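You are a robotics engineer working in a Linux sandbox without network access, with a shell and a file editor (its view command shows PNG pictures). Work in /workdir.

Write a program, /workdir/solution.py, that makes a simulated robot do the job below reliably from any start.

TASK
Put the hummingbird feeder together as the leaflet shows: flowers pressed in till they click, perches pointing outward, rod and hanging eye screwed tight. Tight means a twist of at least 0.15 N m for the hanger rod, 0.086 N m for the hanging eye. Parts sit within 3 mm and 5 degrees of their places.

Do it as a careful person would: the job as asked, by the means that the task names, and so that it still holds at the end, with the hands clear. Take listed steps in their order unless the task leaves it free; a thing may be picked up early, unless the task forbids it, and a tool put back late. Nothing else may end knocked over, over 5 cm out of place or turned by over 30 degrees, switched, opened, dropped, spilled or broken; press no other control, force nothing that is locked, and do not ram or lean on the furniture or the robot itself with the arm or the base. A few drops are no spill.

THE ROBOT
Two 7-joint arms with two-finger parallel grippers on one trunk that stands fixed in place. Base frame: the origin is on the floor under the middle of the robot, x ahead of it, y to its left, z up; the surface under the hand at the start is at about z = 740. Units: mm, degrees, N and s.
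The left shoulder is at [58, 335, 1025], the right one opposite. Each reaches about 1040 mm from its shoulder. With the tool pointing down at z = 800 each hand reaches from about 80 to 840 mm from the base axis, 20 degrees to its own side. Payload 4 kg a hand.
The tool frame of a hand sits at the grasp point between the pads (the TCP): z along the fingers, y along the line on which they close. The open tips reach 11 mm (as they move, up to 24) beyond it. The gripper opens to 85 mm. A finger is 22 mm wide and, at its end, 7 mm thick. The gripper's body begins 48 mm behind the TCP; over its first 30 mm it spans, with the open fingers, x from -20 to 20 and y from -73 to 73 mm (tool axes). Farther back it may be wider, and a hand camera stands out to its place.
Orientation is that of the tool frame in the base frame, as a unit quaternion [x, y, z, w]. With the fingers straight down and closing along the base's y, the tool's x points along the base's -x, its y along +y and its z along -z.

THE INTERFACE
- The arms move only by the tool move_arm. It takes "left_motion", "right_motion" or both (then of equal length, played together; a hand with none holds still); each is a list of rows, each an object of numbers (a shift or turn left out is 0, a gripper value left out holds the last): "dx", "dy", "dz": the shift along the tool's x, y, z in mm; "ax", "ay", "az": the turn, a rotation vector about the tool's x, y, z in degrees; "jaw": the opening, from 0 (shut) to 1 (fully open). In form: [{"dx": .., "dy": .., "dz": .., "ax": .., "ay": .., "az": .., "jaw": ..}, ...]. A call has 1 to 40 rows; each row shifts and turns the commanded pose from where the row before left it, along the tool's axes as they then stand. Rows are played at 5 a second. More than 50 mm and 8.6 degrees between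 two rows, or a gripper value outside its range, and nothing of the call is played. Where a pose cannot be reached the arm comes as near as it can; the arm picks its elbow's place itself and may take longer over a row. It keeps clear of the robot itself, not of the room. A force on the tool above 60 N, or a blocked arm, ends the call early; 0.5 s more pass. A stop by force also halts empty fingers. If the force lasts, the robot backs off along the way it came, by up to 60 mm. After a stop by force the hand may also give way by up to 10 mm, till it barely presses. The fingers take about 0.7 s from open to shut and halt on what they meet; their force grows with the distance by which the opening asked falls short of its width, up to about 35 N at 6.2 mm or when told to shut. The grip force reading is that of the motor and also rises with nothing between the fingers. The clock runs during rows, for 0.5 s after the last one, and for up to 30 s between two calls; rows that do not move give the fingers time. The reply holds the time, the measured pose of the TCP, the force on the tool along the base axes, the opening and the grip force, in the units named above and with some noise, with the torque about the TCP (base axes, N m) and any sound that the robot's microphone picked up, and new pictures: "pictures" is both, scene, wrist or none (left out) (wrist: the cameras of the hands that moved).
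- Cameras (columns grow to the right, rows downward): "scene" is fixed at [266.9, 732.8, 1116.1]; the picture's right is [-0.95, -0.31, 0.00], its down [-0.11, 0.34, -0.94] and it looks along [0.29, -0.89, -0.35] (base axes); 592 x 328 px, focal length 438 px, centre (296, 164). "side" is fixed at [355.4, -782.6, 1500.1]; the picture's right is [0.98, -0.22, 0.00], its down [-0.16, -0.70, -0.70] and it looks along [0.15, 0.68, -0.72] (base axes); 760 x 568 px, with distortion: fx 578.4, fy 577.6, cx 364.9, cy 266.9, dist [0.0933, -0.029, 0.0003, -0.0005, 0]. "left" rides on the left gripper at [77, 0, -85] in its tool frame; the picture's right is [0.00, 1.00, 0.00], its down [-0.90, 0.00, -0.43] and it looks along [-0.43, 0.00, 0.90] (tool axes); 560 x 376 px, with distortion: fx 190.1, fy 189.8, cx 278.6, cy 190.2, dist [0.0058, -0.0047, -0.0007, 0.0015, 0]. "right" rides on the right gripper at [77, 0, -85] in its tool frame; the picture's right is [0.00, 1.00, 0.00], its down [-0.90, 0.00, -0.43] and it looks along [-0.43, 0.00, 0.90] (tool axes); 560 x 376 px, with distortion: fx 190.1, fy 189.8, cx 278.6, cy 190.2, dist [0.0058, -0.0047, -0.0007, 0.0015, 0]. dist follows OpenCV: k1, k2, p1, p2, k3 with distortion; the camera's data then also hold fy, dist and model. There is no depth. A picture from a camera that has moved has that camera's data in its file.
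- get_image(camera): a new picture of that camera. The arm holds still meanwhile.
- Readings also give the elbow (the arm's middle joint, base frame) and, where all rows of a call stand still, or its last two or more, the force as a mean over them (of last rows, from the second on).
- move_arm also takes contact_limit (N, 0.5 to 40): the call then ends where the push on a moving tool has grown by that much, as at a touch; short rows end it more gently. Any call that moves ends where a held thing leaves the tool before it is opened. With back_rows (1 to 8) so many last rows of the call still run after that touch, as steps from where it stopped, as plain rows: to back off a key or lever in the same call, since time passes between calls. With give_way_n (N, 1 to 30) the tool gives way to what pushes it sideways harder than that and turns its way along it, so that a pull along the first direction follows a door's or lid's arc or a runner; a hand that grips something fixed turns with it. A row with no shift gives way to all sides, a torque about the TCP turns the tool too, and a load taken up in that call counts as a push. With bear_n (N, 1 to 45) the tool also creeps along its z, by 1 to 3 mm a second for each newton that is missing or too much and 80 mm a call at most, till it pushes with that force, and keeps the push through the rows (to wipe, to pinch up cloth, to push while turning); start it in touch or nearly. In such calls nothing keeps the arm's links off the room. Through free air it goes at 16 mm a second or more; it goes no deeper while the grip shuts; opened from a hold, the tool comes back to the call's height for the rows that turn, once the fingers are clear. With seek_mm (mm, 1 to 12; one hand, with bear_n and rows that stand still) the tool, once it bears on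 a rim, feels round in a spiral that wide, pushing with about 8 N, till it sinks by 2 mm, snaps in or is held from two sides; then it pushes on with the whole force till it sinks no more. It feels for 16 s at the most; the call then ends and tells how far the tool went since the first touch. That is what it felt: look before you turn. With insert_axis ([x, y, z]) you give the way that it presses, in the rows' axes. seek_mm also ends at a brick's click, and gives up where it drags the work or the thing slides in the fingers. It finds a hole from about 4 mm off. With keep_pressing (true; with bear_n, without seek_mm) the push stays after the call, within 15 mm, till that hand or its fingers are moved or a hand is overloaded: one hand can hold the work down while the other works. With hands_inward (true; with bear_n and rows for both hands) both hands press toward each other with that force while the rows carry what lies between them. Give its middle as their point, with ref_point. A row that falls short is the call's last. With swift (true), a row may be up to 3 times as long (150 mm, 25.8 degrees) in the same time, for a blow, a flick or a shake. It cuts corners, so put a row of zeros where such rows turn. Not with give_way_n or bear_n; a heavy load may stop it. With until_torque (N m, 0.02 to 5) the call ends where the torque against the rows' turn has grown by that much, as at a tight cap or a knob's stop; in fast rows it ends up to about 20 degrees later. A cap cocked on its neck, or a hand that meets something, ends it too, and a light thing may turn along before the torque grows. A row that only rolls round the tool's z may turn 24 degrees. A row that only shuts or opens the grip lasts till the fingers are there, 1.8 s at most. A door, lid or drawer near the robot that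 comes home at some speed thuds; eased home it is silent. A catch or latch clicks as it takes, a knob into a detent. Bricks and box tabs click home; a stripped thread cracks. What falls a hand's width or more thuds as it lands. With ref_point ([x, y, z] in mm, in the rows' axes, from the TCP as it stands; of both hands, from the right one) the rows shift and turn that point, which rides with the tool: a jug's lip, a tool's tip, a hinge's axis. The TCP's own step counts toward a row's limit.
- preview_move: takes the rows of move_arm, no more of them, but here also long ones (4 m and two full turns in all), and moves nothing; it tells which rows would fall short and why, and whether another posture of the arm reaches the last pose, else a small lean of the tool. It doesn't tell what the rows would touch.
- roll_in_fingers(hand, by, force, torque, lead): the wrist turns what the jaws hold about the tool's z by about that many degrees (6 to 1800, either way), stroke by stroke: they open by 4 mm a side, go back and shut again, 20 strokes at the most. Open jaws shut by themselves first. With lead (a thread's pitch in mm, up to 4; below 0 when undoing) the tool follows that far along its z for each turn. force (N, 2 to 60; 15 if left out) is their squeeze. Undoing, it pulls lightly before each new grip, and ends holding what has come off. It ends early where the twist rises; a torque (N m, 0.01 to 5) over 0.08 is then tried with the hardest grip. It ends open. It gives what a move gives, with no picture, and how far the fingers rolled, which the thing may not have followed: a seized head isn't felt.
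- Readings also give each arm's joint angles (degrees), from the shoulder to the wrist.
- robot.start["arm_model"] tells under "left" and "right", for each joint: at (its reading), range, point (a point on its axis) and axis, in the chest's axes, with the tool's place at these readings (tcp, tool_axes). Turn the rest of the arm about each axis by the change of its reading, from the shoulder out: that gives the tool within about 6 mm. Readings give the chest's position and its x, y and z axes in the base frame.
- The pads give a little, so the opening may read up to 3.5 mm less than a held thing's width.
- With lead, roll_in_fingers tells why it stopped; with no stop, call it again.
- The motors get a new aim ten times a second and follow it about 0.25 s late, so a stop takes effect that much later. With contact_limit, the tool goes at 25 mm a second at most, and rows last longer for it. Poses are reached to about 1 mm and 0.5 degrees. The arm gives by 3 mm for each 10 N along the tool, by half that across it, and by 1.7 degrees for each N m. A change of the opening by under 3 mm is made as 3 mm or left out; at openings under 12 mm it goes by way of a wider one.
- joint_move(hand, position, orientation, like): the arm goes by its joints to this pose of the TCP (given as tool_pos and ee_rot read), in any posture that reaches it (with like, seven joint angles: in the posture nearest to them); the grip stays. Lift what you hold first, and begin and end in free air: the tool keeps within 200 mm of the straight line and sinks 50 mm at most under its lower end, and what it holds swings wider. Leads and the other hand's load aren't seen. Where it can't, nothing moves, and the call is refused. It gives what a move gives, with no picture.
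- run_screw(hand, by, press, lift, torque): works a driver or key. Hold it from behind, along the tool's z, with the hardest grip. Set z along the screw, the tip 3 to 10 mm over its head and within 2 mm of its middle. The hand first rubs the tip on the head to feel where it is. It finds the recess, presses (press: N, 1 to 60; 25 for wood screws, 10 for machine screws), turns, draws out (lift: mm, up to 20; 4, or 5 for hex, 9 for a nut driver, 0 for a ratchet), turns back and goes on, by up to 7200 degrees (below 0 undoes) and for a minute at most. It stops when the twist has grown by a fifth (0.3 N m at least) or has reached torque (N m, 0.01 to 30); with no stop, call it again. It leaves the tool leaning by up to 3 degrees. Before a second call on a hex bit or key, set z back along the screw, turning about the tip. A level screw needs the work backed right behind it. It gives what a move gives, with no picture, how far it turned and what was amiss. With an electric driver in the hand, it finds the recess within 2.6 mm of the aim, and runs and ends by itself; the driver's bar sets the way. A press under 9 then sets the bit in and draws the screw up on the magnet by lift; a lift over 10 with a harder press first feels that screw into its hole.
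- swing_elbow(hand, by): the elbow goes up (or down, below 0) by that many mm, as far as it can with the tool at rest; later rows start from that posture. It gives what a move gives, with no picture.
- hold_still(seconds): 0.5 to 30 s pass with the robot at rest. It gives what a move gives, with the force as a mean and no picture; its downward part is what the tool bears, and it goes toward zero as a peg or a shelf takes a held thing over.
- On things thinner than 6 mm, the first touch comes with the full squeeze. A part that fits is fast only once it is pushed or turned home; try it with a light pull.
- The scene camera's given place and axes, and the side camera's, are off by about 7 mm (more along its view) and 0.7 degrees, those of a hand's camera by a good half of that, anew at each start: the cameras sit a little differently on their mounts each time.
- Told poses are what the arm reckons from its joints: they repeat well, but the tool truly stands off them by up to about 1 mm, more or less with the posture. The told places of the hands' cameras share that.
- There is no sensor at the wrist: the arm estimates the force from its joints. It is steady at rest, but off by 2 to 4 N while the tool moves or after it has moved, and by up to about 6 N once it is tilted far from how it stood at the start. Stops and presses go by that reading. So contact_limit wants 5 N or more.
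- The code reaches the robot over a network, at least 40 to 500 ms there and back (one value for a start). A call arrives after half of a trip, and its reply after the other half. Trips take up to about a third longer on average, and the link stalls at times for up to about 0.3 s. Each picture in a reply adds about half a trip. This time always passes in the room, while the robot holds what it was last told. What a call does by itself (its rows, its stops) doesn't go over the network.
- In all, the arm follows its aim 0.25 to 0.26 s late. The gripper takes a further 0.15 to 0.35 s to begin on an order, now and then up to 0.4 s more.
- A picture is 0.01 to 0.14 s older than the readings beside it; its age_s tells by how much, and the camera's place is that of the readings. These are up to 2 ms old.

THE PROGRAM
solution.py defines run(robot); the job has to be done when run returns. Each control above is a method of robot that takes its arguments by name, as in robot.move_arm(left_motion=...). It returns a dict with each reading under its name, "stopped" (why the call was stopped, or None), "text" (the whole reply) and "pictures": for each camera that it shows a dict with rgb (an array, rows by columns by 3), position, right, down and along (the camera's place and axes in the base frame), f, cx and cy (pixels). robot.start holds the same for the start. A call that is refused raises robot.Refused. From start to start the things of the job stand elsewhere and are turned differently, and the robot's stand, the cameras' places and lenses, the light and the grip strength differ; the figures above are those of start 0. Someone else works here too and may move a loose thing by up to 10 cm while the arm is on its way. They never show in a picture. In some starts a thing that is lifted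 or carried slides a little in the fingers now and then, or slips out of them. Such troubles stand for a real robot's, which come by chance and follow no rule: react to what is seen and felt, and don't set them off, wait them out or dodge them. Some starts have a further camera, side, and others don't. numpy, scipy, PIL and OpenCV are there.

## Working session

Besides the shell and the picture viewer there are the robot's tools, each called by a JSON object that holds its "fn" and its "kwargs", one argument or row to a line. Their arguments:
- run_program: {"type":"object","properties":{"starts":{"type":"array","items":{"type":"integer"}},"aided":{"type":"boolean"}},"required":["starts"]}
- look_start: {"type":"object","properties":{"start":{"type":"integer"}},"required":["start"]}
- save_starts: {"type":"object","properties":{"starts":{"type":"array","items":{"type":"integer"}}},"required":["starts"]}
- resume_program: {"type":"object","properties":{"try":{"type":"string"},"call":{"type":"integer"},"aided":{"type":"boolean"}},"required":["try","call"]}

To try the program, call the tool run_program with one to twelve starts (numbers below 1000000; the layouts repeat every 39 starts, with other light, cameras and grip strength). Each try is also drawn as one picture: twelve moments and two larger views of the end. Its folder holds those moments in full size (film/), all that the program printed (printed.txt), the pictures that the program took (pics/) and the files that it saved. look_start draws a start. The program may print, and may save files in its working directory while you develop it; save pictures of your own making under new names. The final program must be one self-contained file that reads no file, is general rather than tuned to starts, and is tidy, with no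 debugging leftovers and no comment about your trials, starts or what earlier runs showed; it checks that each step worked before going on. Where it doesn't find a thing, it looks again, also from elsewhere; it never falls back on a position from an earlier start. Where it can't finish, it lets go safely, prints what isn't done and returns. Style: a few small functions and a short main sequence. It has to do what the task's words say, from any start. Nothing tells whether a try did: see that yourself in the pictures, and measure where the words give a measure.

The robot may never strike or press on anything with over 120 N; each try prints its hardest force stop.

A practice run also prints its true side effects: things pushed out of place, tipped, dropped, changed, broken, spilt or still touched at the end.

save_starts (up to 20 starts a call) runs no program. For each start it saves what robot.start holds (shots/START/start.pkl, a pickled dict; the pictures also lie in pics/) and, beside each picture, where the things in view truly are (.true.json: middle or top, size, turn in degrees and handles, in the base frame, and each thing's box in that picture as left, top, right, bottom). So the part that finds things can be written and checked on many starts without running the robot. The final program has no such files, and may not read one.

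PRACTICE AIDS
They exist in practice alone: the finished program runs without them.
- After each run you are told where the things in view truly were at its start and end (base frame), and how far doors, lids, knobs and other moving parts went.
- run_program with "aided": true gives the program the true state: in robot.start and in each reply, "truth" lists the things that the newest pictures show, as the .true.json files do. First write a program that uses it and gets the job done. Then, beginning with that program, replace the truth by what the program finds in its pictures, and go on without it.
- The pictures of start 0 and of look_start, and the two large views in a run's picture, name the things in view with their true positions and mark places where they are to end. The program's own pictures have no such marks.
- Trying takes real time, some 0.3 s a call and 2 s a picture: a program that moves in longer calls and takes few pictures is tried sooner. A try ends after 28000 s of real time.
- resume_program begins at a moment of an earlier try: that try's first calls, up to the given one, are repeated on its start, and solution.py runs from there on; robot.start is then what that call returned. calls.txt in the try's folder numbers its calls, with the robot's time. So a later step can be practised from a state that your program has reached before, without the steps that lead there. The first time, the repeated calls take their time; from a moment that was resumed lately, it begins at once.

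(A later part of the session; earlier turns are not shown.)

```bash
cd /workdir && sed -n 1,420p act.py
```

```text
from see import *  #DBG
from dbg import log  #DBG

# ---------------------------------------------------------------- room to move

def filled(pieces, spacing):
    """Points that fill convex pieces."""
    points = [np.concatenate(pieces)]
    for piece in pieces:
        corners = piece[::len(piece) // 32 + 1]
        share = np.linspace(0, 1, int(np.ptp(piece, axis=0).max() / spacing) + 2)[:, None, None, None]
        points.append((corners[:, None] * share + corners * (1 - share)).reshape(-1, 3))
    points = np.concatenate(points)
    return points[np.unique(points // spacing, axis=0, return_index=True)[1]]


@lru_cache(None)
def hand_shape(*gaps):
    """Points of the finger ends and of the rest of the hand, at these openings."""
    pieces = [gripper_pieces(gap) for gap in gaps]
    ends = [piece for each in pieces for piece in (each[0], each[4])]
    rest = [piece for each in pieces for piece in each[1:4] + each[5:-1]]
    rest += [lathe((46, -85), (46, -360), sides=12), box((30, 102), (-24, 24), (-125, -72)),
             box((0, 90), (-48, 48), (-215, -140))]
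    return np.r_[np.concatenate(ends), filled(ends, 4)], filled(rest, 11)


class Terrain:
    """Height maps of things on the table, in which they are grown by 2, 6, 12 and 24 mm."""

    def __init__(self, things):
        heights, self.maps = np.full((900, 650), TABLE, np.float32), []
        pieces = [apply(thing.frame, piece) for thing in things for piece in thing.part.pieces]
        for piece in sorted(pieces, key=lambda piece: piece[:, 2].max()):
            cv2.fillConvexPoly(heights, cv2.convexHull(self.cells(piece)), piece[:, 2].max())
        for size in (3, 5, 7, 13):
            heights = cv2.dilate(heights, cv2.getStructuringElement(cv2.MORPH_ELLIPSE, (size, size)))
            self.maps.append(heights)

    @staticmethod
    def cells(points):
        return np.int32(np.clip(points[:, :2] / 2 + (0.5, 450.5), 0, (649, 899)))

    def depths(self, points):
        """How far points reach down into each map."""
        u, v = self.cells(points).T
        return np.array([(heights[v, u] - points[:, 2]).max() for heights in self.maps])

    def crowding(self, tool, grip):
        """A cost for how close the hand comes to things; infinite if it would touch them."""
        ends, rest = (self.depths(apply(tool, points)) for points in hand_shape(grip.width, grip.width + PLAY))
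        hits = (ends > -0.8) | (rest[[1, 2, 3, 3]] > -5)
        return np.inf if hits[0] else hits[1:] @ (4, 2, 1)


def open_ground(things, places):
    """How far each place is from the nearest thing."""
    points = np.concatenate([apply(thing.frame, filled(thing.part.pieces, 10)) for thing in things])
    return KDTree(points[:, :2]).query(places[:, :2])[0]


# ---------------------------------------------------------------- the hands

DOWN = np.diag([-1.0, 1.0, -1.0])
ROW = ('dx', 'dy', 'dz', 'ax', 'ay', 'az')
PLAY = 12  # how much wider than a part the fingers open
WRIST, FOREARM, UPPER_ARM = 309.5, 314.0, 421.0


def raised(frame, height):
    return shifted(frame, UP * height)


def lean(tools):
    return np.degrees(np.arccos(np.clip(-tools[..., 2, 2], -1, 1)))


class Hand:
    """One arm. `aim` is its commanded pose, `tool` the measured one, `load` what it holds."""

    def __init__(self, robot, name):
        self.robot, self.name, self.side = robot, name, 1 if name == 'left' else -1
        self.shoulder = np.add(robot.start['chest position'], robot.start['arm_model'][name]['point'][1])
        self.mount, self.load, self.heard = np.eye(4), None, ''
        self.read(robot.start)
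        self.aim = self.tool

    def read(self, reply):
        self.reply, self.gap = reply, reply[self.name + '_finger_gap']
        self.tool = pose(reply[self.name + '_tool_pos'], Rotation.from_quat(reply[self.name + '_ee_rot']).as_matrix())
        self.heard += str(reply.get('heard', ''))

    def view(self):
        return View(self.reply['pictures'][self.name], self.mount, self.gap)

    def arm(self, tools):
        """The line from the shoulder to the wrist."""
        return tools[..., :3, 3] - WRIST * tools[..., :3, 2] - self.shoulder

    def roll(self, tools):
        """How far the tool is turned from having its camera toward the shoulder, the way the wrist can."""
        x, z = tools[..., :3, 0], tools[..., :3, 2]
        return (self.side * (heading(z * x[..., 2:] / (z[..., 2:] - 1.000001) - x) - heading(self.arm(tools))) + 10) % 360 - 10

    def stance(self, place, roll, slant=(0, 0)):
        """The tool pose at a place with this roll, leaning by the rotation vector `slant`."""
        frame = twist(np.r_[place, slant, 0])
        return frame @ pose(axes=rot('z', heading(self.arm(frame @ pose(axes=DOWN))) + self.side * roll) @ DOWN)

    def strain(self, tools):
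        """A cost for how awkward tool poses are; infinite where they are out of reach."""
        arm = self.arm(tools)
        span, wrist = norm(arm, axis=-1), arm + self.shoulder
        pitch = np.arcsin(arm[..., 2] / span) - np.arccos(np.clip(
            (span ** 2 + FOREARM ** 2 - UPPER_ARM ** 2) / (2 * FOREARM * span), -1, 1))
        ahead = (arm[..., :2] * tools[..., :2, 2]).sum(-1) / norm(arm[..., :2], axis=-1)
        bend = np.degrees(np.arccos(np.clip(np.cos(pitch) * ahead + np.sin(pitch) * tools[..., 2, 2], -1, 1)))
        slack = np.min([(720 - span) / 40, (span - 290) / 60, (105 - bend) / 15, (bend - 12) / 20,
                        (168 - 0.7 * lean(tools) - abs(self.roll(tools) - 180)) / 25, (64 - lean(tools)) / 5,
                        (wrist[..., 0] - 200) / 50, (wrist[..., 1] * self.side + 300) / 50], axis=0)
        return np.where(slack < 0, np.inf, 2 * np.maximum(1 - slack, 0) + 0.06 * lean(tools))

    def within_reach(self, tool):
        """The pose, moved level toward or away from the shoulder as far as the arm needs."""
        arm = self.arm(tool)
        level = np.clip(norm(arm[:2]), *np.sqrt(np.maximum(np.square([285, 724]) - arm[2] ** 2, 200 ** 2)))
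        return shifted(tool, arm * (1, 1, 0) * (level / norm(arm[:2]) - 1))

    def between(self, start, goal, step=44, turn=7.6):
        """The poses of the rows that lead from one pose to another."""
        ends = [np.r_[tool[:3, 3], self.roll(tool), np.cross(-UP, tool[:3, 2])[:2]
                      * lean(tool) / max(norm(tool[:2, 2]), 1e-9)] for tool in (start, goal)]
        count = int(max(norm(goal[:3, 3] - start[:3, 3]) / step, abs(ends[1][3] - ends[0][3]) / turn)) + 1
        while True:
            way = [self.within_reach(self.stance(s[:3], s[3], s[4:])) for s in np.linspace(*ends, count + 1)[1:]]
            steps = np.array([untwist(inverse(a) @ b) for a, b in zip([start] + way, way)])
            if count > 99 or max(norm(steps[:, :3], axis=1).max() / step, norm(steps[:, 3:], axis=1).max() / turn) < 1.1:
                return way
            count += 1

    def play(self, rows, look=False, **options):
        """Run rows; tells whether a touch ended them."""
        for k in range(0, len(rows), 40):
            if look and k + 40 >= len(rows):
                options['pictures'] = 'wrist'
            self.read(self.robot.move_arm(**{self.name + '_motion': rows[k:k + 40]}, **options))
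            for row in rows[k:k + 40]:
                self.aim = self.aim @ twist([row.get(key, 0) for key in ROW])
            error, stopped = untwist(inverse(self.aim) @ self.tool), self.reply['stopped']
            log(self, 'play', len(rows), options, error)  #DBG
            if 'bear_n' in options and not stopped:
                self.aim = self.tool @ pose((0, 0, 0.3 * max(self.reply[self.name + '_force'][2], 0)))
            elif stopped or norm(error) > 2:
                self.aim = self.tool
            else:
                self.aim = self.aim @ twist(0.3 * error)
            if stopped and 'contact_limit' in options and 'left the tool' not in stopped:
                return True
            if stopped and 'seek_mm' not in options or 'out of reach' in self.reply['text']:
                raise Trouble(stopped or 'a pose was out of reach')
        return False

    def go(self, *goals, gap=None, **options):
        """Move through poses, pausing at each; an empty hand moves faster."""
        options.setdefault('swift', not self.load and 'contact_limit' not in options)
        way = [self.aim]
        for goal in goals:
            if norm(untwist(inverse(way[-1]) @ goal)) > 0.3:
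                way += self.between(way[-1], goal, *(70, 16) * options['swift'])
                way += way[-1:]
        rows = [dict(zip(ROW, untwist(inverse(a) @ b).tolist())) for a, b in zip(way, way[1:])] + [{}]
        if gap is not None:
            rows[0]['jaw'] = gap / 85
        return self.play(rows, **options)

    def lower(self, goal):
        """Move gently until a touch; tells how far above the goal the tool stays."""
        self.go(goal, contact_limit=6)
        return self.tool[2, 3] - goal[2, 3]

    def jaws(self, gap, **options):
        self.play([{'jaw': gap / 85}], **options)

    def bear(self, force, rows, **options):
        """Run rows while pressing, then take the push away; tells the tool's height under the push."""
        self.play(rows, bear_n=force, **options)
        height = self.tool[2, 3]
        self.play([{'dz': -0.3 * force}, {}])
        return height


# ---------------------------------------------------------------- planning

# A part's pose in the tool frame, with the grip that gives it and a cost for how insecure that is.
Hold = namedtuple('Hold', 'grip frame cost')
Plan = namedtuple('Plan', 'cost hand thing hold tool goal seat')


@lru_cache(None)
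def holds(part):
    found = []
    for grip in part.grips:
        for yaw, tilt in product(grip.yaws, grip.leans):
            axes, short = rot('z', yaw) @ rot('y', tilt) @ DOWN, min(grip.depth, 4)
            for side, depth in {(0, grip.depth), *((side, short) for side in (-7, -4, 0, 4, 7) if tilt)}:
                tool = pose(UP * grip.height - axes @ (side, 0, tip_reach(grip.width) - depth), axes)
                found.append(Hold(grip, inverse(tool), 0.08 * side ** 2 + 0.2 * (grip.depth - depth)))
    return found


def plan(hand, thing, terrain, goals, most_lean=64, roll=None):
    """The cheapest way for a hand to take a thing to one of the goals, which are (pose, seat, cost)."""
    options = holds(thing.part)
    grasps = inverse(np.array([hold.frame for hold in options]))
    picks = thing.frame @ grasps
    skew = np.degrees(abs(picks[:, 2, 1]))
    costs = (hand.strain(picks) + [hold.cost for hold in options] + np.where(skew > 20, np.inf, 0.15 * skew)
             + 0.004 * abs(hand.roll(picks) - hand.roll(hand.aim)))
    usable = np.flatnonzero(costs < np.inf)
    costs[usable] += [terrain.crowding(picks[k], options[k].grip) for k in usable]
    usable = np.flatnonzero(costs < np.inf)
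    puts = np.array([goal[0] for goal in goals]) @ grasps[usable, None]
    totals = (costs[usable, None] + hand.strain(puts) + [goal[2] for goal in goals]
              + np.where((lean(puts) > most_lean) | (abs(puts[..., 2, 1]) > 0.35), np.inf, 9 * abs(puts[..., 2, 1]))
              + (0.003 * abs(hand.roll(puts) - hand.roll(picks[usable, None])) if roll is None
                 else 0.2 * abs(hand.roll(puts) - 180 - hand.side * roll)))
    chosen = Plan(np.inf, *[None] * 6)
    for i, j in zip(*np.unravel_index(np.argsort(totals, axis=None)[:4000], totals.shape)):
        if totals[i, j] >= chosen.cost:
            break
        hold = options[usable[i]]
        cost = totals[i, j] + terrain.crowding(puts[i, j], hold.grip)
        if cost < chosen.cost:
            chosen = Plan(cost, hand, thing, hold, picks[usable[i]], *goals[j][:2])
    return chosen


def resting_goals(hand, thing, others, edge):
    """Poses on free ground in easy reach: standing, or else lying with the top toward the shoulder."""
    places = box(range(edge + 100, 700, 20), np.arange(0, 460, 20) * hand.side, [TABLE])
    merit = (np.minimum(open_ground(others, places) - thing.part.radius, 90)
             - 0.25 * abs(norm((places - hand.shoulder)[:, :2], axis=1) - 490) - 0.05 * norm(places - thing.middle, axis=1))
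    place, part = places[merit.argmax()], thing.part
    goals = [(part.lying(rot('z', yaw), place), None, 0) for yaw in range(0, 360, 10)]
    for rest in part.rests[1:2]:
        axes = rot('z', heading(hand.shoulder - place) - heading(rest[:, 2])) @ rest
        goals += [(part.lying(axes @ rot('z', spin), place), None, 30) for spin in (ROUND if len(part.yaws) == 1 else [0])]
    return goals


# ---------------------------------------------------------------- the bench

# A step of the leaflet. Seats are poses on the cover. Coming down, the part meets the feeder `entry`
# above its seat and comes to rest `proud` above it. `lean` limits the tool's lean, and `roll` is
# the wrist's roll from the middle of its range with which a part that is screwed on has to arrive.
Step = namedtuple('Step', 'part seats entry proud lean finish roll', defaults=(None,))
Load = namedtuple('Load', 'plan frame seen')
UNDER_COVER = pose((0, 0, -29))


class Bench:
    """What stands on the table, and the moves that keep clear of it."""

    def __init__(self, robot):
        self.hands = [Hand(robot, 'left'), Hand(robot, 'right')]
        self.hand = self.hands[0]
        self.fixed, self.loose, self.mounted = [], [], []
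        self.feeder, self.edge, self.searches = None, 0, 0

    def known(self):
        return self.fixed + [Thing(part, self.feeder @ seat) for part, seat in self.mounted]

    def things(self, without=None):
        return self.known() + [thing for thing in self.loose if thing is not without]

    def use(self, hand):
        if hand is not self.hand:
            self.park()
        self.hand = hand

    def park(self):
        self.travel(self.hand.stance((380, 480 * self.hand.side, 990), np.clip(self.hand.roll(self.hand.aim), 15, 320)))

    def headroom(self, tools, gap=None):
        """The height at which the hand and its load pass all things at each of these poses."""
        hand, terrain = self.hand, Terrain(self.things())
        body = np.concatenate(hand_shape(round(hand.gap), round(gap or hand.gap)))
        if hand.load:
            body = np.r_[body, apply(hand.load.frame, filled(hand.load.plan.thing.part.pieces, 8))]
        return max(tool[2, 3] + terrain.depths(apply(tool, body))[-1] for tool in tools) + 18

    def travel(self, goal, **options):
        """Go up as far as needed, across, and down to the goal."""
        start = self.hand.aim
        height = self.headroom([start] + self.hand.between(start, goal, 20, 7), options.get('gap'))
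        self.hand.go(*(raised(tool, max(0, height - tool[2, 3])) for tool in (start, goal)), goal, **options)

    def look(self, tool, **options):
        """A view from the nearest free pose above this one."""
        tool = self.hand.within_reach(tool)
        self.travel(raised(tool, max(0, self.headroom([tool], options.get('gap')) - tool[2, 3])), look=True, **options)
        return self.hand.view()

    def viewpoint(self, thing, axes):
        """The tool pose with these axes from which the camera sees a thing clear of the fingers."""
        radius = thing.part.radius
        return pose(thing.middle - axes @ (35 + 0.3 * radius, 0, 50 + radius + thing.part.middle[2]), axes)

    def sweep(self, inner=520, outer=690, roll=15):
        """Views of the whole table from both hands."""
        views = {}
        for hand in self.hands:
            self.use(hand)
            stances = [hand.stance((inner, 120 * hand.side, 920), roll + 95 * k) for k in range(4)]
            stances += [hand.stance((outer, 400 * hand.side, 930), 200, (0, -10)),
                        hand.stance((380, 480 * hand.side, 990), roll + 90)]
            views[hand] = [self.look(stance, gap=85) for stance in stances]
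        return views

    def survey(self):
        """Calibrate the cameras and find everything on the table."""
        first = {hand: hand.view() for hand in self.hands}
        self.hand = self.hands[1]
        views = {hand: views + [first[hand]] for hand, views in self.sweep().items()}
        every = sum(views.values(), [])
        self.fixed = [Thing(LEAFLET, find_leaflet(every))]
        for hand in self.hands:
            hand.mount = calibrate(views[hand], self.fixed)
            log(hand, 'mount', untwist(hand.mount))  #DBG
        self.fixed, self.edge = [Thing(LEAFLET, find_leaflet(every))], find_edge(every)
        self.fixed += sorted(gather(every, (RACK,), self.fixed), key=lambda rack: rack.score)[-1:]
        self.notice(every)

    def notice(self, views):
        """Bring the loose things up to date where these views show them well."""
        shown = [thing for thing in self.loose if any(
            view.range(thing.frame) < 330 and view.shows(thing.part, thing.frame) > 0.8 for view in views)]
        self.loose = [thing for thing in self.loose if thing not in shown]
        parts = [part for part in LOOSE if part in (FLOWER, PERCH) or part not in dict(self.mounted)]
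        self.loose += gather(views, parts, self.things(), shown)
        log(self.hand, 'notice', [thing for thing in self.loose if thing not in shown], self.fixed)  #DBG

    def base(self):
        """The part that shows where the feeder stands, and its seat."""
        return self.mounted[min(1, len(self.mounted) - 1)]

    def refit(self, view):
        """Measure where the feeder stands."""
        (part, seat), load = self.base(), self.hand.load
        if load:
            view = copy(view)
            view.free = view.free.copy()
            view.hide(load.plan.thing.part.pieces, self.hand.tool @ load.frame)
        frame, support = refine([view], part, self.feeder @ seat, (8, 8, 0, 0, 0, 5 * (part is COVER)),
                                spans=(8, 5, 3, 2, 1.5))
        log(self.hand, 'refit', untwist(inverse(self.feeder @ seat) @ frame), support)  #DBG
        if support < 0.55:
            raise Trouble('the feeder is not where it stood')
        self.feeder = frame @ inverse(seat)

    def spin(self, view):
        """By how much the tabs have turned since the feeder was measured, within a quarter turn."""
        tabs = np.concatenate(fourfold(box((84, 90, 95), (-6, 0, 6), [11])))
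        hit = 2 * np.int32(view.mask('red') | view.mask('green')) - 1
        return max(range(-45, 45), key=lambda yaw: view.sample(hit, apply(self.feeder, tabs @ rot('z', yaw).T)).sum())

    def find_feeder(self, views):
        part, seat = self.base()
        rivals = [Thing(part, self.feeder @ seat)]
        for view in views:
            labels = view.patches(part.colour)
            for label in np.flatnonzero(np.bincount(labels.ravel())[1:] > 800) + 1:
                rivals += guesses(view, part, np.argwhere(labels == label)[:, ::-1], rivals[0].frame[2, 3])
        found = best(confirm(views, rival) for rival in rivals)
        if found.score > 0.5:
            self.feeder = shifted(self.feeder, (found.middle - rivals[0].middle) * (1, 1, 0))
            self.feeder = self.feeder @ pose(axes=rot('z', self.spin(views[-1]) * (part is COVER)))

    def look_around(self, *places):
        """Look over places from above and take in what has changed."""
        hand = self.hand
        roll = np.clip(hand.roll(hand.aim), 75, 285)
        views = [self.look(hand.stance((*place[:2], 940), roll + turn) @ pose((-50, 0, 0)), gap=85)
                 for place in places for turn in (-50, 50)]
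        if self.mounted:
            self.find_feeder(views)
        self.notice(views)

    def search(self):
        """Look over the whole table again, from other places than before."""
        self.searches += 1
        views = sum(self.sweep(*((400, 600, 50), (590, 720, 30))[self.searches % 2]).values(), [])
        if self.mounted:
            self.find_feeder(views)
        self.loose = []
        self.notice(views)

    def choose(self, part, goals, step=None):
        """The best plan for a part: straight to one of the goals, or else by way of free ground."""
        plans, count = [], len(step.seats) - sum(other is part for other, _ in self.mounted) if step else 1
        for thing in sorted((thing for thing in self.loose if thing.part is part), key=lambda t: -t.score)[:count]:
            terrain = Terrain(self.things(thing))
            for hand in self.hands:
                extra = (hand is not self.hand) + norm(thing.middle - hand.aim[:3, 3]) / 200
                choice = plan(hand, thing, terrain, goals, *((step.lean, step.roll) if step else ()))
                if choice.cost > 14:
                    detour = plan(hand, thing, terrain, resting_goals(hand, thing, self.things(thing), self.edge))
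                    choice = min(choice, detour._replace(cost=detour.cost + 12), key=lambda choice: choice.cost)
                plans.append(choice._replace(cost=choice.cost + extra))
        plans = [choice for choice in plans if choice.hand]
        return min(plans, key=lambda choice: choice.cost) if plans else None

    def approach(self, part, goals, step=None):
        """Look at a part from close by until a plan for it stands."""
        looked = None
        for _ in range(7):
            choice = self.choose(part, goals, step)
            log(self.hand, 'plan', choice)  #DBG
            if not choice:
                self.search()
```

```bash
cd /workdir && sed -n 420,700p act.py; cat dbg.py build.py dry.py
```

```text
                self.search()
            elif (looked is not None and choice.hand is self.hand and choice.thing.score > 0.55
                  and norm(choice.thing.middle - looked) < 25):
                return choice
            else:
                self.use(choice.hand)
                tool, gap = self.viewpoint(choice.thing, choice.tool[:3, :3]), choice.hold.grip.width + PLAY
                aside = 70 * np.sign((self.hand.aim[:3, 3] - tool[:3, 3]) @ tool[:3, 1] or 1)
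                self.notice([self.look(tool @ pose((0, aside, -25)), gap=gap), self.look(tool)][::-1])
                looked = choice.thing.middle
        raise Trouble(f'found no way to take the {part.name}')

    def in_hand(self, view):
        """The pose of the load in the tool frame, as a view shows it."""
        hand = self.hand
        seen, support = refine([view], hand.load.plan.thing.part, hand.tool @ hand.load.frame, (4, 2, 0, 0, 5, 0),
                               hand.tool[:3, :3], spans=(4, 2.5, 1.5, 1.5))
        log(hand, 'in hand', untwist(inverse(hand.tool) @ seen @ inverse(hand.load.frame)), support)  #DBG
        return inverse(hand.tool) @ seen

    def pick(self, choice):
        hand, width = self.hand, choice.hold.grip.width
        self.loose.remove(choice.thing)
        above = raised(choice.tool, apply(choice.thing.frame, choice.thing.part.points)[:, 2].max() + 5
                       - apply(choice.tool, hand_shape(width)[0])[:, 2].min())
        self.loose.append(choice.thing)
        self.travel(above, gap=width + PLAY)
        if hand.lower(choice.tool) > 2.5:
            raise Trouble(f'the fingers met something beside the {choice.thing.part.name}')
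        frame = inverse(hand.tool) @ choice.thing.frame
        frame = shifted(frame, (0, -apply(frame, UP * choice.hold.grip.height)[1], 0))
        hand.jaws(0, look=True)
        if not max(width - 4.5, 2) < hand.gap < width + 2.5:
            raise Trouble(f'the fingers missed the {choice.thing.part.name}')
        self.loose.remove(choice.thing)
        hand.load = Load(choice, frame, None)
        hand.load = hand.load._replace(seen=self.in_hand(hand.view()))

    def release(self):
        self.hand.jaws(min(85, self.hand.gap + PLAY))
        self.hand.load = None

    def put_down(self, goal):
        """Set the load down on the table."""
        hand, part = self.hand, self.hand.load.plan.thing.part
        tool = goal @ inverse(hand.load.frame)
        self.travel(raised(tool, 10))
        hand.lower(raised(tool, -1.5))
        self.release()
        self.loose.append(Thing(part, goal))

    def recover(self):
        """After trouble: put back what the hand holds, and see how things stand."""
        hand = self.hand
        places = [hand.aim[:3, 3]]
        if hand.load and hand.gap > hand.load.plan.hold.grip.width - 4.5 and 'left the tool' not in hand.reply['text']:
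            self.put_down(hand.load.plan.thing.frame)
        self.release()
        self.look_around(*places)

    def persist(self, action, *arguments):
        """Do an action, and try it again after trouble."""
        for _ in range(6):
            try:
                return action(self, *arguments)
            except (Trouble, self.hand.robot.Refused) as trouble:
                print(f'Trying again: {trouble}.')
                log(self.hand, 'TROUBLE', trouble)  #DBG
                self.recover()
        raise Trouble('it went wrong too often')


# ---------------------------------------------------------------- the steps

def site_bowl(bench):
    """Have the bowl stand where both hands reach it and the feeder has room."""
    bowls = [thing for thing in bench.loose if thing.part is BOWL]
    if not bowls:
        bench.search()
        raise Trouble('the bowl was not found')
    bowl = best(bowls)
    places = np.r_[[bowl.frame[:3, 3]], box(range(max(340, bench.edge + 100), 620, 10), range(-200, 201, 10), [TABLE])]
    room = np.min([open_ground([thing], places) + {COVER: 50, LEAFLET: -15}.get(thing.part, 0)
                   for thing in bench.things(bowl)], axis=0)
    spans = np.array([norm((places - hand.shoulder)[:, :2], axis=1) for hand in bench.hands])
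    merit = np.minimum(room, 140) - np.maximum(spans.max(0) - 610, 0) - 0.02 * norm(places - places[0], axis=1)
    frame = bowl.frame
    log(bench.hand, 'site', places[0], merit[0], places[merit.argmax()], merit.max())  #DBG
    if merit[0] < merit.max() - 15:
        choice = bench.approach(BOWL, [(pose(places[merit.argmax()], rot('z', yaw)), None, 0) for yaw in ROUND])
        bench.pick(choice)
        bench.put_down(choice.goal)
        bowl, frame = bench.loose[-1], choice.goal
    bench.loose.remove(bowl)
    bench.feeder, bench.mounted = frame @ inverse(UNDER_COVER), [(BOWL, UNDER_COVER)]


def fetch(bench, step):
    """Get a part into the hand in a way in which it can be set on the feeder."""
    taken = [seat for part, seat in bench.mounted if part is step.part]
    spins = [pose(axes=rot('z', yaw)) for yaw in ([0] if step.part is PERCH else range(0, 360, 10))]
    seats = [seat @ spin for seat in step.seats if all(apart(seat, other) > 1 for other in taken) for spin in spins]
    for _ in range(4):
        choice = bench.approach(step.part, [(bench.feeder @ seat, seat, 0) for seat in seats], step)
        bench.pick(choice)
        if choice.seat is not None:
            return choice.seat
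        bench.put_down(choice.goal)
    raise Trouble(f'the {step.part.name} would not stand up')


def insert(bench, step, seat):
    """Bring the load over its seat and lower it until it rests there."""
    hand, load = bench.hand, bench.hand.load

    def tool(height):
        return raised(bench.feeder @ seat @ inverse(load.frame), height)

    lookout = tool(step.entry + 18)
    if step.part is COVER:  # it hides the bowl from above
        lookout = lookout @ pose((-30, 170 * np.sign((hand.aim - lookout)[:3, 3] @ lookout[:3, 1] or 1), 0))
    view = bench.look(lookout)
    slide = untwist(bench.in_hand(view) @ inverse(load.seen))
    bench.refit(view)
    if step.part is COVER:
        bench.travel(tool(step.entry + 18))
    hand.go(tool(step.entry + 3))
    if step.part is PERCH:  # the feeder would tip before a miss is felt
        hand.lower(tool(step.entry - 5))
        hand.play([{}], look=True)
        bench.refit(hand.view())
    short = hand.lower(tool(0.5 if step.part is PERCH else -2))
    if short > step.proud + 4.5 and step.part is not PERCH:
        hand.bear(10, [{}] * 3, seek_mm=4)
        short = hand.lower(pose((*hand.aim[:2, 3], tool(-2)[2, 3]), hand.aim[:3, :3]))
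    log(hand, 'inserted', step.part.name, short)  #DBG
    if short > step.proud + 4.5:
        raise Trouble(f'the {step.part.name} did not go in')


def let_go(bench, seat):
    bench.release()


def settle_cover(bench, seat):
    hand = bench.hand
    bench.feeder = pose(bench.feeder[:3, 3], rot('z', heading((hand.tool @ hand.load.frame)[:3, 0])))
    seat[:] = np.eye(4)
    bench.release()


def press_flower(bench, seat):
    """Push the flower home with the shut finger tips."""
    hand = bench.hand
    bench.release()
    top = hand.stance(apply(bench.feeder @ seat, UP * (19.8 + tip_reach(0))), hand.roll(hand.aim))
    hand.go(raised(hand.aim, 18), raised(top, 6))
    hand.jaws(0)
    for force in (25, 38):
        height = hand.bear(force, [{}] * 7) - top[2, 3]
        log(hand, 'pressed', height, hand.heard)  #DBG
        if 'snap' in hand.heard or abs(height) < 1.2:
            return
    bench.loose.append(Thing(FLOWER, bench.feeder @ raised(seat, 3)))
    raise Trouble('a flower did not click')


def check_perch(bench, seat):
    bench.release()
    perch = Thing(PERCH, bench.feeder @ seat)
    view = bench.look(bench.viewpoint(perch, bench.hand.aim[:3, :3]))
    bench.refit(view)
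    perch = confirm([view], Thing(PERCH, bench.feeder @ seat))
    off = untwist(inverse(bench.feeder @ seat) @ perch.frame)
    log(bench.hand, 'perch', off, perch.score)  #DBG
    if perch.score < 0.5 or norm(off[:2]) > 2.5 or abs(off[5]) > 3:
        bench.loose += [perch] * bool(perch.score > 0.5)
        raise Trouble('a perch does not sit straight')


def stroke(hand, degrees, force):
    """Screw in by so much while pressing; tells the tool's height at the end."""
    return hand.bear(force, [{'az': 24}] * (degrees // 24) + [{}] * 2)


def turn_back(bench, seat, height, degrees, opening):
    """Open the fingers and turn them back about the feeder's axis; gives a view from there."""
    hand = bench.hand
    hand.jaws(opening)
    hand.load = None
    roll = hand.roll(hand.aim) + hand.side * degrees
    hand.go(raised(hand.aim, 4), hand.stance(apply(bench.feeder @ seat, UP * height), roll), look=True)
    view = hand.view()
    spin = bench.spin(view)
    bench.feeder = bench.feeder @ pose(axes=rot('z', spin))
    bench.refit(view)
    return spin


def screw_rod(bench, seat):
    """Turn the rod by its collar with the palm on its top until it sinks no more, then hard."""
    hand, palm = bench.hand, 128.5 - 48
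    stroke(hand, 288, 8)
    heights, above = [np.inf], 30
    for _ in range(16):
        turn_back(bench, seat, palm + above, 288, 32)
        seated = pose(apply(bench.feeder @ seat, UP * palm), hand.aim[:3, :3])
        above = hand.lower(raised(seated, -3)) + 1
        hand.jaws(0)
        if not 14 < hand.gap < 20 or above < 2:
            raise Trouble('the rod does not stand on the stud')
        home = len(heights) > 2 and heights[-1] < 1.8 and heights[-2] - heights[-1] < 0.35
        heights.append(stroke(hand, *((96, 30) if home else (288, 8))) - seated[2, 3])
        log(hand, 'rod', above, heights[-1])  #DBG
        if home:
            return hand.jaws(32)
    raise Trouble('the rod does not screw down')


def screw_eye(bench, seat):
    """Turn the eye until the whole feeder, pressed on the table, turns along."""
    hand, ring = bench.hand, 18 + tip_reach(4.2)
    for k in range(16):
        stroke(hand, (216, 144)[k % 2], 9)
        spin = turn_back(bench, seat, ring + 3, 180, 38)
        log(hand, 'eye', spin)  #DBG
        if abs(spin) > 10 and k > 3:
            return
        hand.go(pose(apply(bench.feeder @ seat, UP * (ring + 1)), hand.aim[:3, :3]))
        hand.jaws(0)
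        if hand.gap < 2:
            raise Trouble('the eye does not sit on the rod')
    raise Trouble('the eye does not screw down')


def mount(bench, step):
    seat = fetch(bench, step)
    bench.hand.heard = ''
    insert(bench, step, seat)
    step.finish(bench, seat)
    bench.mounted.append((step.part, seat))


def seats(place, count=1):
    return [pose(axes=rot('z', 90 * k)) @ pose(place) for k in range(count)]


STEPS = (
    Step(COVER, seats((0, 0, 0)), 47, 0, 16, settle_cover),
    Step(FLOWER, seats((47, 0, 13), 4), 9, 3, 36, press_flower),
    Step(PERCH, seats((86.5, 0, 11), 4), 15, 0, 36, check_perch),
    Step(WASHER, seats((0, 0, 29)), 18, 0, 31, let_go),
    Step(ROD, seats((0, 0, 37)), 10, 6, 1, screw_rod, 144),
    Step(MOAT, seats((0, 0, 127)), 39, 0, 31, let_go),
    Step(EYE, seats((0, 0, 157)), 9, 3, 1, screw_eye, 108),
)


def run(robot):
    bench, todo = Bench(robot), [step for step in STEPS for _ in step.seats]
    try:
        bench.survey()
        bench.persist(site_bowl)
        while todo:
            bench.persist(mount, todo[0])
            todo.pop(0)
        print('The feeder is put together.')
    except (Trouble, robot.Refused) as trouble:
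        print(f'Not done ({trouble}):', ', '.join(step.part.name for step in todo))
    bench.park()
import numpy as _np, time as _time
_np.set_printoptions(precision=2,suppress=True,linewidth=200)
_T0=_time.time()
def _f(x):
    n=type(x).__name__
    if n=='Thing': return f"{x.part.name}{x.frame[:3,3].round(1)} y{_np.degrees(_np.arctan2(x.frame[1,0],x.frame[0,0])):.0f} t{_np.degrees(_np.arccos(min(1,x.frame[2,2]))):.0f} s{x.score:.2f}"
    if n=='Plan': return f"cost {x.cost:.1f} {x.hand.name} {_f(x.thing)} w{x.hold.grip.width} hc{x.hold.cost:.1f} lean {_np.degrees(_np.arccos(min(1,-x.tool[2,2]))):.0f} roll {x.hand.roll(x.tool):.0f} -> {x.goal[:3,3].round()} t{_np.degrees(_np.arccos(min(1,x.goal[2,2]))):.0f} {'seat' if x.seat is not None else 'ground'}"
    if isinstance(x,(list,tuple)): return '['+'; '.join(map(_f,x))+']'
    if isinstance(x,float): return f'{x:.2f}'
    return str(x)
def log(h,tag,*a):
    r=h.reply; s=f"[{r['clock']}|{_time.time()-_T0:.0f}] {h.name[0]} {tag} "+' '.join(map(_f,a))
    if tag=='play':
        s+=f" p={h.tool[:3,3]} roll={h.roll(h.tool):.0f} gap={h.gap} F={r[h.name+'_force']} Tz={r[h.name+'_torque'][2]} q7={r[h.name+'_joint angles'][6]} {r.get('heard') or ''} {(r['stopped'] or '')[:110]}"
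        if 'seek_mm' in s or 'short' in r['text']: s+=' TEXT '+' '.join(l for l in r['text'].split('\n') if not l.startswith(('left_','right_','chest','clock')))[:400]
        if r.get('truth') and h.load: s+=' TRUTH '+str([(t['centre'],t['yaw'],t['tilt']) for t in r['truth'] if h.load.plan.thing.part.name in t['name'] and _np.linalg.norm(_np.array(t['centre'])-h.tool[:3,3])<90])
    open('log.txt','a').write(s+'\n')
import sys,re
final=len(sys.argv)>1
see=open('see.py').read(); act=open('act.py').read()
act=act.replace('from see import *  #DBG\n','').replace('from dbg import log  #DBG\n','' if final else open('dbg.py').read())
s=see.rstrip()+'\n\n\n'+act.lstrip()
if final: s=''.join(l for l in s.splitlines(True) if '#DBG' not in l)
open('solution.py','w').write(s); compile(s,'solution.py','exec'); print(len(s.splitlines()),'lines')
import sys,pickle,time,types,tab,numpy as np
import act,dbg
from act import *
RK=pickle.load(open('v/racks.pkl','rb'))
RK[19]=pose((595,-280,740),rot('z',90)); RK[21]=pose((545,-280,740),rot('z',90)); RK[34]=pose((545,-330,740),rot('z',90))
NM={p.name:p for p in LOOSE}
def world(s):
    L=None;T=[]
    for t in tab.truth(s):
        n=t['name'].split()[-1]; c=np.array(t['centre']); y=t['yaw']
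        if n not in NM: L=pose((c[0],c[1],740),rot('z',y+90))@pose((-96,0,0)); continue
        p=NM[n]
        if p is PERCH: f=pose((c[0],c[1],740),rot('z',y))@pose((-16,0,0))
        elif t['tilt']>5: f=p.lying(rot('z',y)@rot('x',t['tilt']),c,746 if s==18 and p is FLOWER else 740)
        else: f=pose((c[0],c[1],740),rot('z',y+45*(p is COVER)))
        T.append(Thing(p,f))
    if L is None: L=pose((RK[s][0,3]+320,RK[s][1,3]+280,740))
    return [Thing(LEAFLET,L),Thing(RACK,RK[s])],T
class Robot:
    class Refused(Exception): pass
rows=0;out=[];worst=0
def play(h,rs,look=False,**o):
    global rows,worst
    rows+=len(rs)+2.5+6*look
    for r in rs:
        v=np.array([r.get(k,0) for k in ROW]); m=3 if o.get('swift') else 1
        if 'az' in r and len(r)==1: pass
        elif norm(v[:3])>50*m or norm(v[3:])>8.6*m: out.append(f'ROW{v.round()}')
        h.aim=h.tool=h.aim@twist(v)
        if 'jaw' in r: h.gap=r['jaw']*85
        if not -10<h.roll(h.aim)<348 or norm(h.arm(h.aim))>731: out.append(f'REACH{h.roll(h.aim):.0f},{norm(h.arm(h.aim)):.0f}')
    worst=max(worst,h.tool[2,3]) if h.load else worst
    if h.gap==0 and not h.load and B.cur: h.gap=B.cur.hold.grip.width
    h.heard='snap'
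Hand.play=play; Hand.view=lambda h:None
Bench.notice=Bench.refit=lambda *a:None; Bench.in_hand=lambda b,v:b.hand.load.frame
def search(b): raise SystemError('no plan')
Bench.search=search
pk=Bench.pick
def pick(b,c):
    b.cur=c; pk(b,c); b.cur=None
    if c.cost>7 or c.seat is None and c.thing.part not in(BOWL,EYE) or V: out.append(f"{c.thing.part.name}{c.hand.name[0].upper()}:{c.cost:.0f}/l{lean(c.tool):.0f}w{c.hold.grip.width:.0f}{'' if c.seat is not None else 'G%.0f'%angle(c.goal[:3,2],UP)}")
Bench.pick=pick
def lg(h,tag,*a):
    if tag=='site': out.append(f'site {a[1]:.0f}->{a[3]:.0f}@{a[2][:2].round()}')
act.log=lg
V=len(sys.argv)<4 and len(sys.argv)>1
for s in map(int,sys.argv[1:] or range(39)):
    r=Robot(); r.start=pickle.load(open(f'shots/{s}/start.pkl','rb')); B=Bench(r); B.cur=None; rows=0; out=[]; worst=0; t=time.time()
    B.fixed,B.loose=world(s); B.edge=int(RK[s][0,3]-305); B.hand=B.hands[1]
    try:
        B.sweep(); r0=rows; site_bowl(B)
        for st in STEPS:
            if st.part in(PERCH,ROD,EYE): st=st._replace(finish=let_go)
            for _ in st.seats: mount(B,st)
    except (SystemError,Trouble) as e: out.append(f'FAIL {st.part.name} {e} {[t.middle.round() for t in B.loose if t.part is st.part]}')
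    print(s,f'{r0/5:.0f}+{(rows-r0)/5:.0f}s cpu{time.time()-t:.0f} z{worst:.0f}',' '.join(out)[:420],flush=True)
```

```bash
cd /workdir && python build.py
```

```text
1250 lines
```

{"fn": "run_program", "kwargs": {
  "starts": [0,1,2,3],
  "aided": true
}}

```text
start 0: the program ran to its end; ended at 723 s after 285 calls; force stops 0; side effects: none; picture: runs/014_start0/film.png
truly, at the start (base frame, mm): nectar bowl middle [642.0, 62.0, 778.0], turned 172.0 degrees; feeder cover middle [409.0, 178.0, 754.0], turned -106.0 degrees; green perch middle [637.0, -427.0, 748.0], turned -7.0 degrees; green perch middle [435.0, -112.0, 748.0], turned -52.0 degrees; green perch middle [310.0, -341.0, 748.0], turned -28.0 degrees; green perch middle [606.0, -284.0, 748.0], turned -50.0 degrees; sealing washer middle [501.0, -100.0, 744.0], turned -38.0 degrees; ant moat middle [574.0, 224.0, 755.0], turned 118.0 degrees; feeder flower middle [371.0, -199.0, 750.0], turned 118.0 degrees; feeder flower middle [434.0, -305.0, 750.0], turned -77.0 degrees; feeder flower middle [514.0, -490.0, 750.0], turned -163.0 degrees; feeder flower middle [717.0, -416.0, 750.0], turned 155.0 degrees; hanger rod middle [700.0, 270.0, 804.0], turned -89.0 degrees; hanging eye middle [599.0, -92.0, 752.0], turned -156.0 degrees
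truly, at the end (base frame, mm): nectar bowl middle [343.0, 44.0, 778.0], turned 163.0 degrees; feeder cover middle [343.0, 44.0, 783.0], turned -115.0 degrees; green perch middle [306.0, 140.0, 788.0], turned 117.0 degrees; green perch middle [380.0, -52.0, 788.0], turned -63.0 degrees; green perch middle [247.0, 7.0, 788.0], turned -153.0 degrees; green perch middle [439.0, 81.0, 788.0], turned 27.0 degrees; sealing washer middle [343.0, 44.0, 802.0], turned 34.0 degrees; ant moat middle [342.0, 44.0, 911.0], turned 119.0 degrees; feeder flower middle [387.0, 60.0, 792.0], turned 137.0 degrees; feeder flower middle [359.0, 0.0, 792.0], turned -28.0 degrees; feeder flower middle [327.0, 88.0, 792.0], turned -77.0 degrees; feeder flower middle [299.0, 28.0, 792.0], turned -77.0 degrees; hanger rod middle [343.0, 44.0, 870.0], turned 67.0 degrees; hanging eye middle [343.0, 44.0, 947.0], turned 170.0 degrees
Trying again: the fingers missed the eye.
The feeder is put together.

start 1: the program ran to its end; ended at 722 s after 282 calls; force stops 0; side effects: none; picture: runs/014_start1/film.png
truly, at the start (base frame, mm): nectar bowl middle [389.0, -171.0, 778.0], turned -128.0 degrees; feeder cover middle [515.0, 379.0, 754.0], turned 138.0 degrees; green perch middle [553.0, 105.0, 748.0], turned 169.0 degrees; green perch middle [552.0, -87.0, 748.0], turned -61.0 degrees; green perch middle [386.0, -326.0, 748.0], turned 107.0 degrees; green perch middle [705.0, -245.0, 748.0], turned 133.0 degrees; sealing washer middle [462.0, 149.0, 744.0], turned 165.0 degrees; ant moat middle [634.0, -54.0, 755.0], turned -109.0 degrees; feeder flower middle [583.0, -365.0, 750.0], turned -133.0 degrees; feeder flower middle [453.0, -551.0, 750.0],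 turned 35.0 degrees; feeder flower middle [643.0, -431.0, 750.0], turned -70.0 degrees; feeder flower middle [748.0, -503.0, 750.0], turned -121.0 degrees; hanger rod middle [606.0, 203.0, 804.0], turned -72.0 degrees; hanging eye middle [746.0, -79.0, 752.0], turned 123.0 degrees
truly, at the end (base frame, mm): nectar bowl middle [387.0, -172.0, 778.0], turned -1.0 degrees; feeder cover middle [387.0, -172.0, 783.0], turned -166.0 degrees; green perch middle [297.0, -121.0, 788.0], turned 156.0 degrees; green perch middle [438.0, -83.0, 788.0], turned 66.0 degrees; green perch middle [476.0, -223.0, 788.0], turned -24.0 degrees; green perch middle [336.0, -261.0, 788.0], turned -114.0 degrees; sealing washer middle [387.0, -172.0, 802.0], turned -88.0 degrees; ant moat middle [387.0, -173.0, 911.0], turned -104.0 degrees; feeder flower middle [363.0, -212.0, 792.0], turned 31.0 degrees; feeder flower middle [411.0, -132.0, 792.0], turned -154.0 degrees; feeder flower middle [346.0, -148.0, 792.0], turned 31.0 degrees; feeder flower middle [427.0, -196.0, 792.0], turned -58.0 degrees; hanger rod middle [387.0, -172.0, 870.0], turned 167.0 degrees; hanging eye middle [387.0, -172.0, 947.0], turned -45.0 degrees
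The feeder is put together.

start 2: the program ran to its end; ended at 1338 s after 414 calls; force stops 0; side effects: none; picture: runs/014_start2/film.png
truly, at the start (base frame, mm): nectar bowl middle [633.0, 68.0, 778.0], turned -89.0 degrees; feeder cover middle [489.0, 252.0, 754.0], turned -16.0 degrees; green perch middle [496.0, 4.0, 748.0], turned 166.0 degrees; green perch middle [583.0, -419.0, 748.0], turned -92.0 degrees; green perch middle [421.0, -480.0, 748.0], turned 173.0 degrees; green perch middle [582.0, -305.0, 748.0], turned 88.0 degrees; sealing washer middle [496.0, 420.0, 744.0], turned 87.0 degrees; ant moat middle [564.0, 515.0, 755.0], turned -111.0 degrees; feeder flower middle [355.0, -116.0, 750.0], turned -19.0 degrees; feeder flower middle [464.0, -96.0, 750.0], turned -14.0 degrees; feeder flower middle [667.0, -279.0, 750.0], turned -1.0 degrees; feeder flower middle [620.0, -208.0, 750.0], turned -136.0 degrees; hanger rod middle [720.0, 235.0, 804.0], turned -83.0 degrees; hanging eye middle [564.0, -69.0, 752.0], turned -164.0 degrees; feeder leaflet middle [886.0, -48.0, 873.0], turned -89.0 degrees
truly, at the end (base frame, mm): nectar bowl middle [361.0, 111.0, 778.0], turned -110.0 degrees; feeder cover middle [361.0, 111.0, 783.0], turned -49.0 degrees; green perch middle [496.0, 4.0, 748.0], turned 166.0 degrees; green perch middle [583.0, -419.0, 748.0], turned -92.0 degrees; green perch middle [421.0, -480.0, 748.0], turned 173.0 degrees; green perch middle [582.0, -305.0, 748.0], turned 88.0 degrees; sealing washer middle [496.0, 420.0, 744.0], turned 87.0 degrees; ant moat middle [564.0, 515.0, 755.0], turned -111.0 degrees; feeder flower middle [358.0, 64.0, 792.0], turned -3.0 degrees; feeder flower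 middle [364.0, 158.0, 792.0], turned -1.0 degrees; feeder flower middle [408.0, 108.0, 792.0], turned 50.0 degrees; feeder flower middle [671.0, -287.0, 750.0], turned -138.0 degrees; hanger rod middle [720.0, 235.0, 804.0], turned -83.0 degrees; hanging eye middle [564.0, -69.0, 752.0], turned -164.0 degrees
Trying again: the fingers missed the flower.
Trying again: found no way to take the flower.
Trying again: found no way to take the flower.
Trying again: found no way to take the flower.
Trying again: the feeder is not where it stood.
Trying again: the flower did not go in.
Not done (it went wrong too often): flower, perch, perch, perch, perch, washer, rod, moat, eye

start 3: the program ran to its end; ended at 717 s after 289 calls; force stops 0; side effects: none; picture: runs/014_start3/film.png
truly, at the start (base frame, mm): nectar bowl middle [634.0, -50.0, 778.0], turned 142.0 degrees; feeder cover middle [338.0, 49.0, 754.0], turned 119.0 degrees; green perch middle [482.0, -116.0, 748.0], turned 89.0 degrees; green perch middle [702.0, -199.0, 748.0], turned -113.0 degrees; green perch middle [503.0, -626.0, 748.0], turned 7.0 degrees; green perch middle [567.0, -311.0, 748.0], turned -45.0 degrees; sealing washer middle [719.0, 301.0, 744.0], turned -126.0 degrees; ant moat middle [623.0, 239.0, 755.0], turned -17.0 degrees; feeder flower middle [343.0, -301.0, 750.0], turned -95.0 degrees; feeder flower middle [690.0, -267.0, 750.0], turned -146.0 degrees; feeder flower middle [694.0, -567.0, 750.0], turned 122.0 degrees; feeder flower middle [610.0, -442.0, 750.0], turned -2.0 degrees; hanger rod middle [719.0, 144.0, 804.0], turned -86.0 degrees; hanging eye middle [779.0, -416.0, 752.0], turned 102.0 degrees
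truly, at the end (base frame, mm): nectar bowl middle [532.0, 45.0, 778.0], turned 177.0 degrees; feeder cover middle [532.0, 45.0, 783.0], turned 120.0 degrees; green perch middle [432.0, 69.0, 788.0], turned 172.0 degrees; green perch middle [508.0, -55.0, 788.0], turned -98.0 degrees; green perch middle [557.0, 145.0, 788.0], turned 82.0 degrees; green perch middle [632.0, 20.0, 788.0], turned -8.0 degrees; sealing washer middle [532.0, 45.0, 802.0], turned -150.0 degrees; ant moat middle [531.0, 46.0, 911.0], turned -8.0 degrees; feeder flower middle [520.0, -1.0, 792.0], turned -50.0 degrees; feeder flower middle [578.0, 33.0, 792.0], turned -99.0 degrees; feeder flower middle [544.0, 90.0, 792.0], turned -163.0 degrees; feeder flower middle [487.0, 57.0, 792.0], turned 66.0 degrees; hanger rod middle [532.0, 45.0, 870.0], turned 101.0 degrees; hanging eye middle [532.0, 45.0, 947.0], turned 75.0 degrees
The feeder is put together.
```

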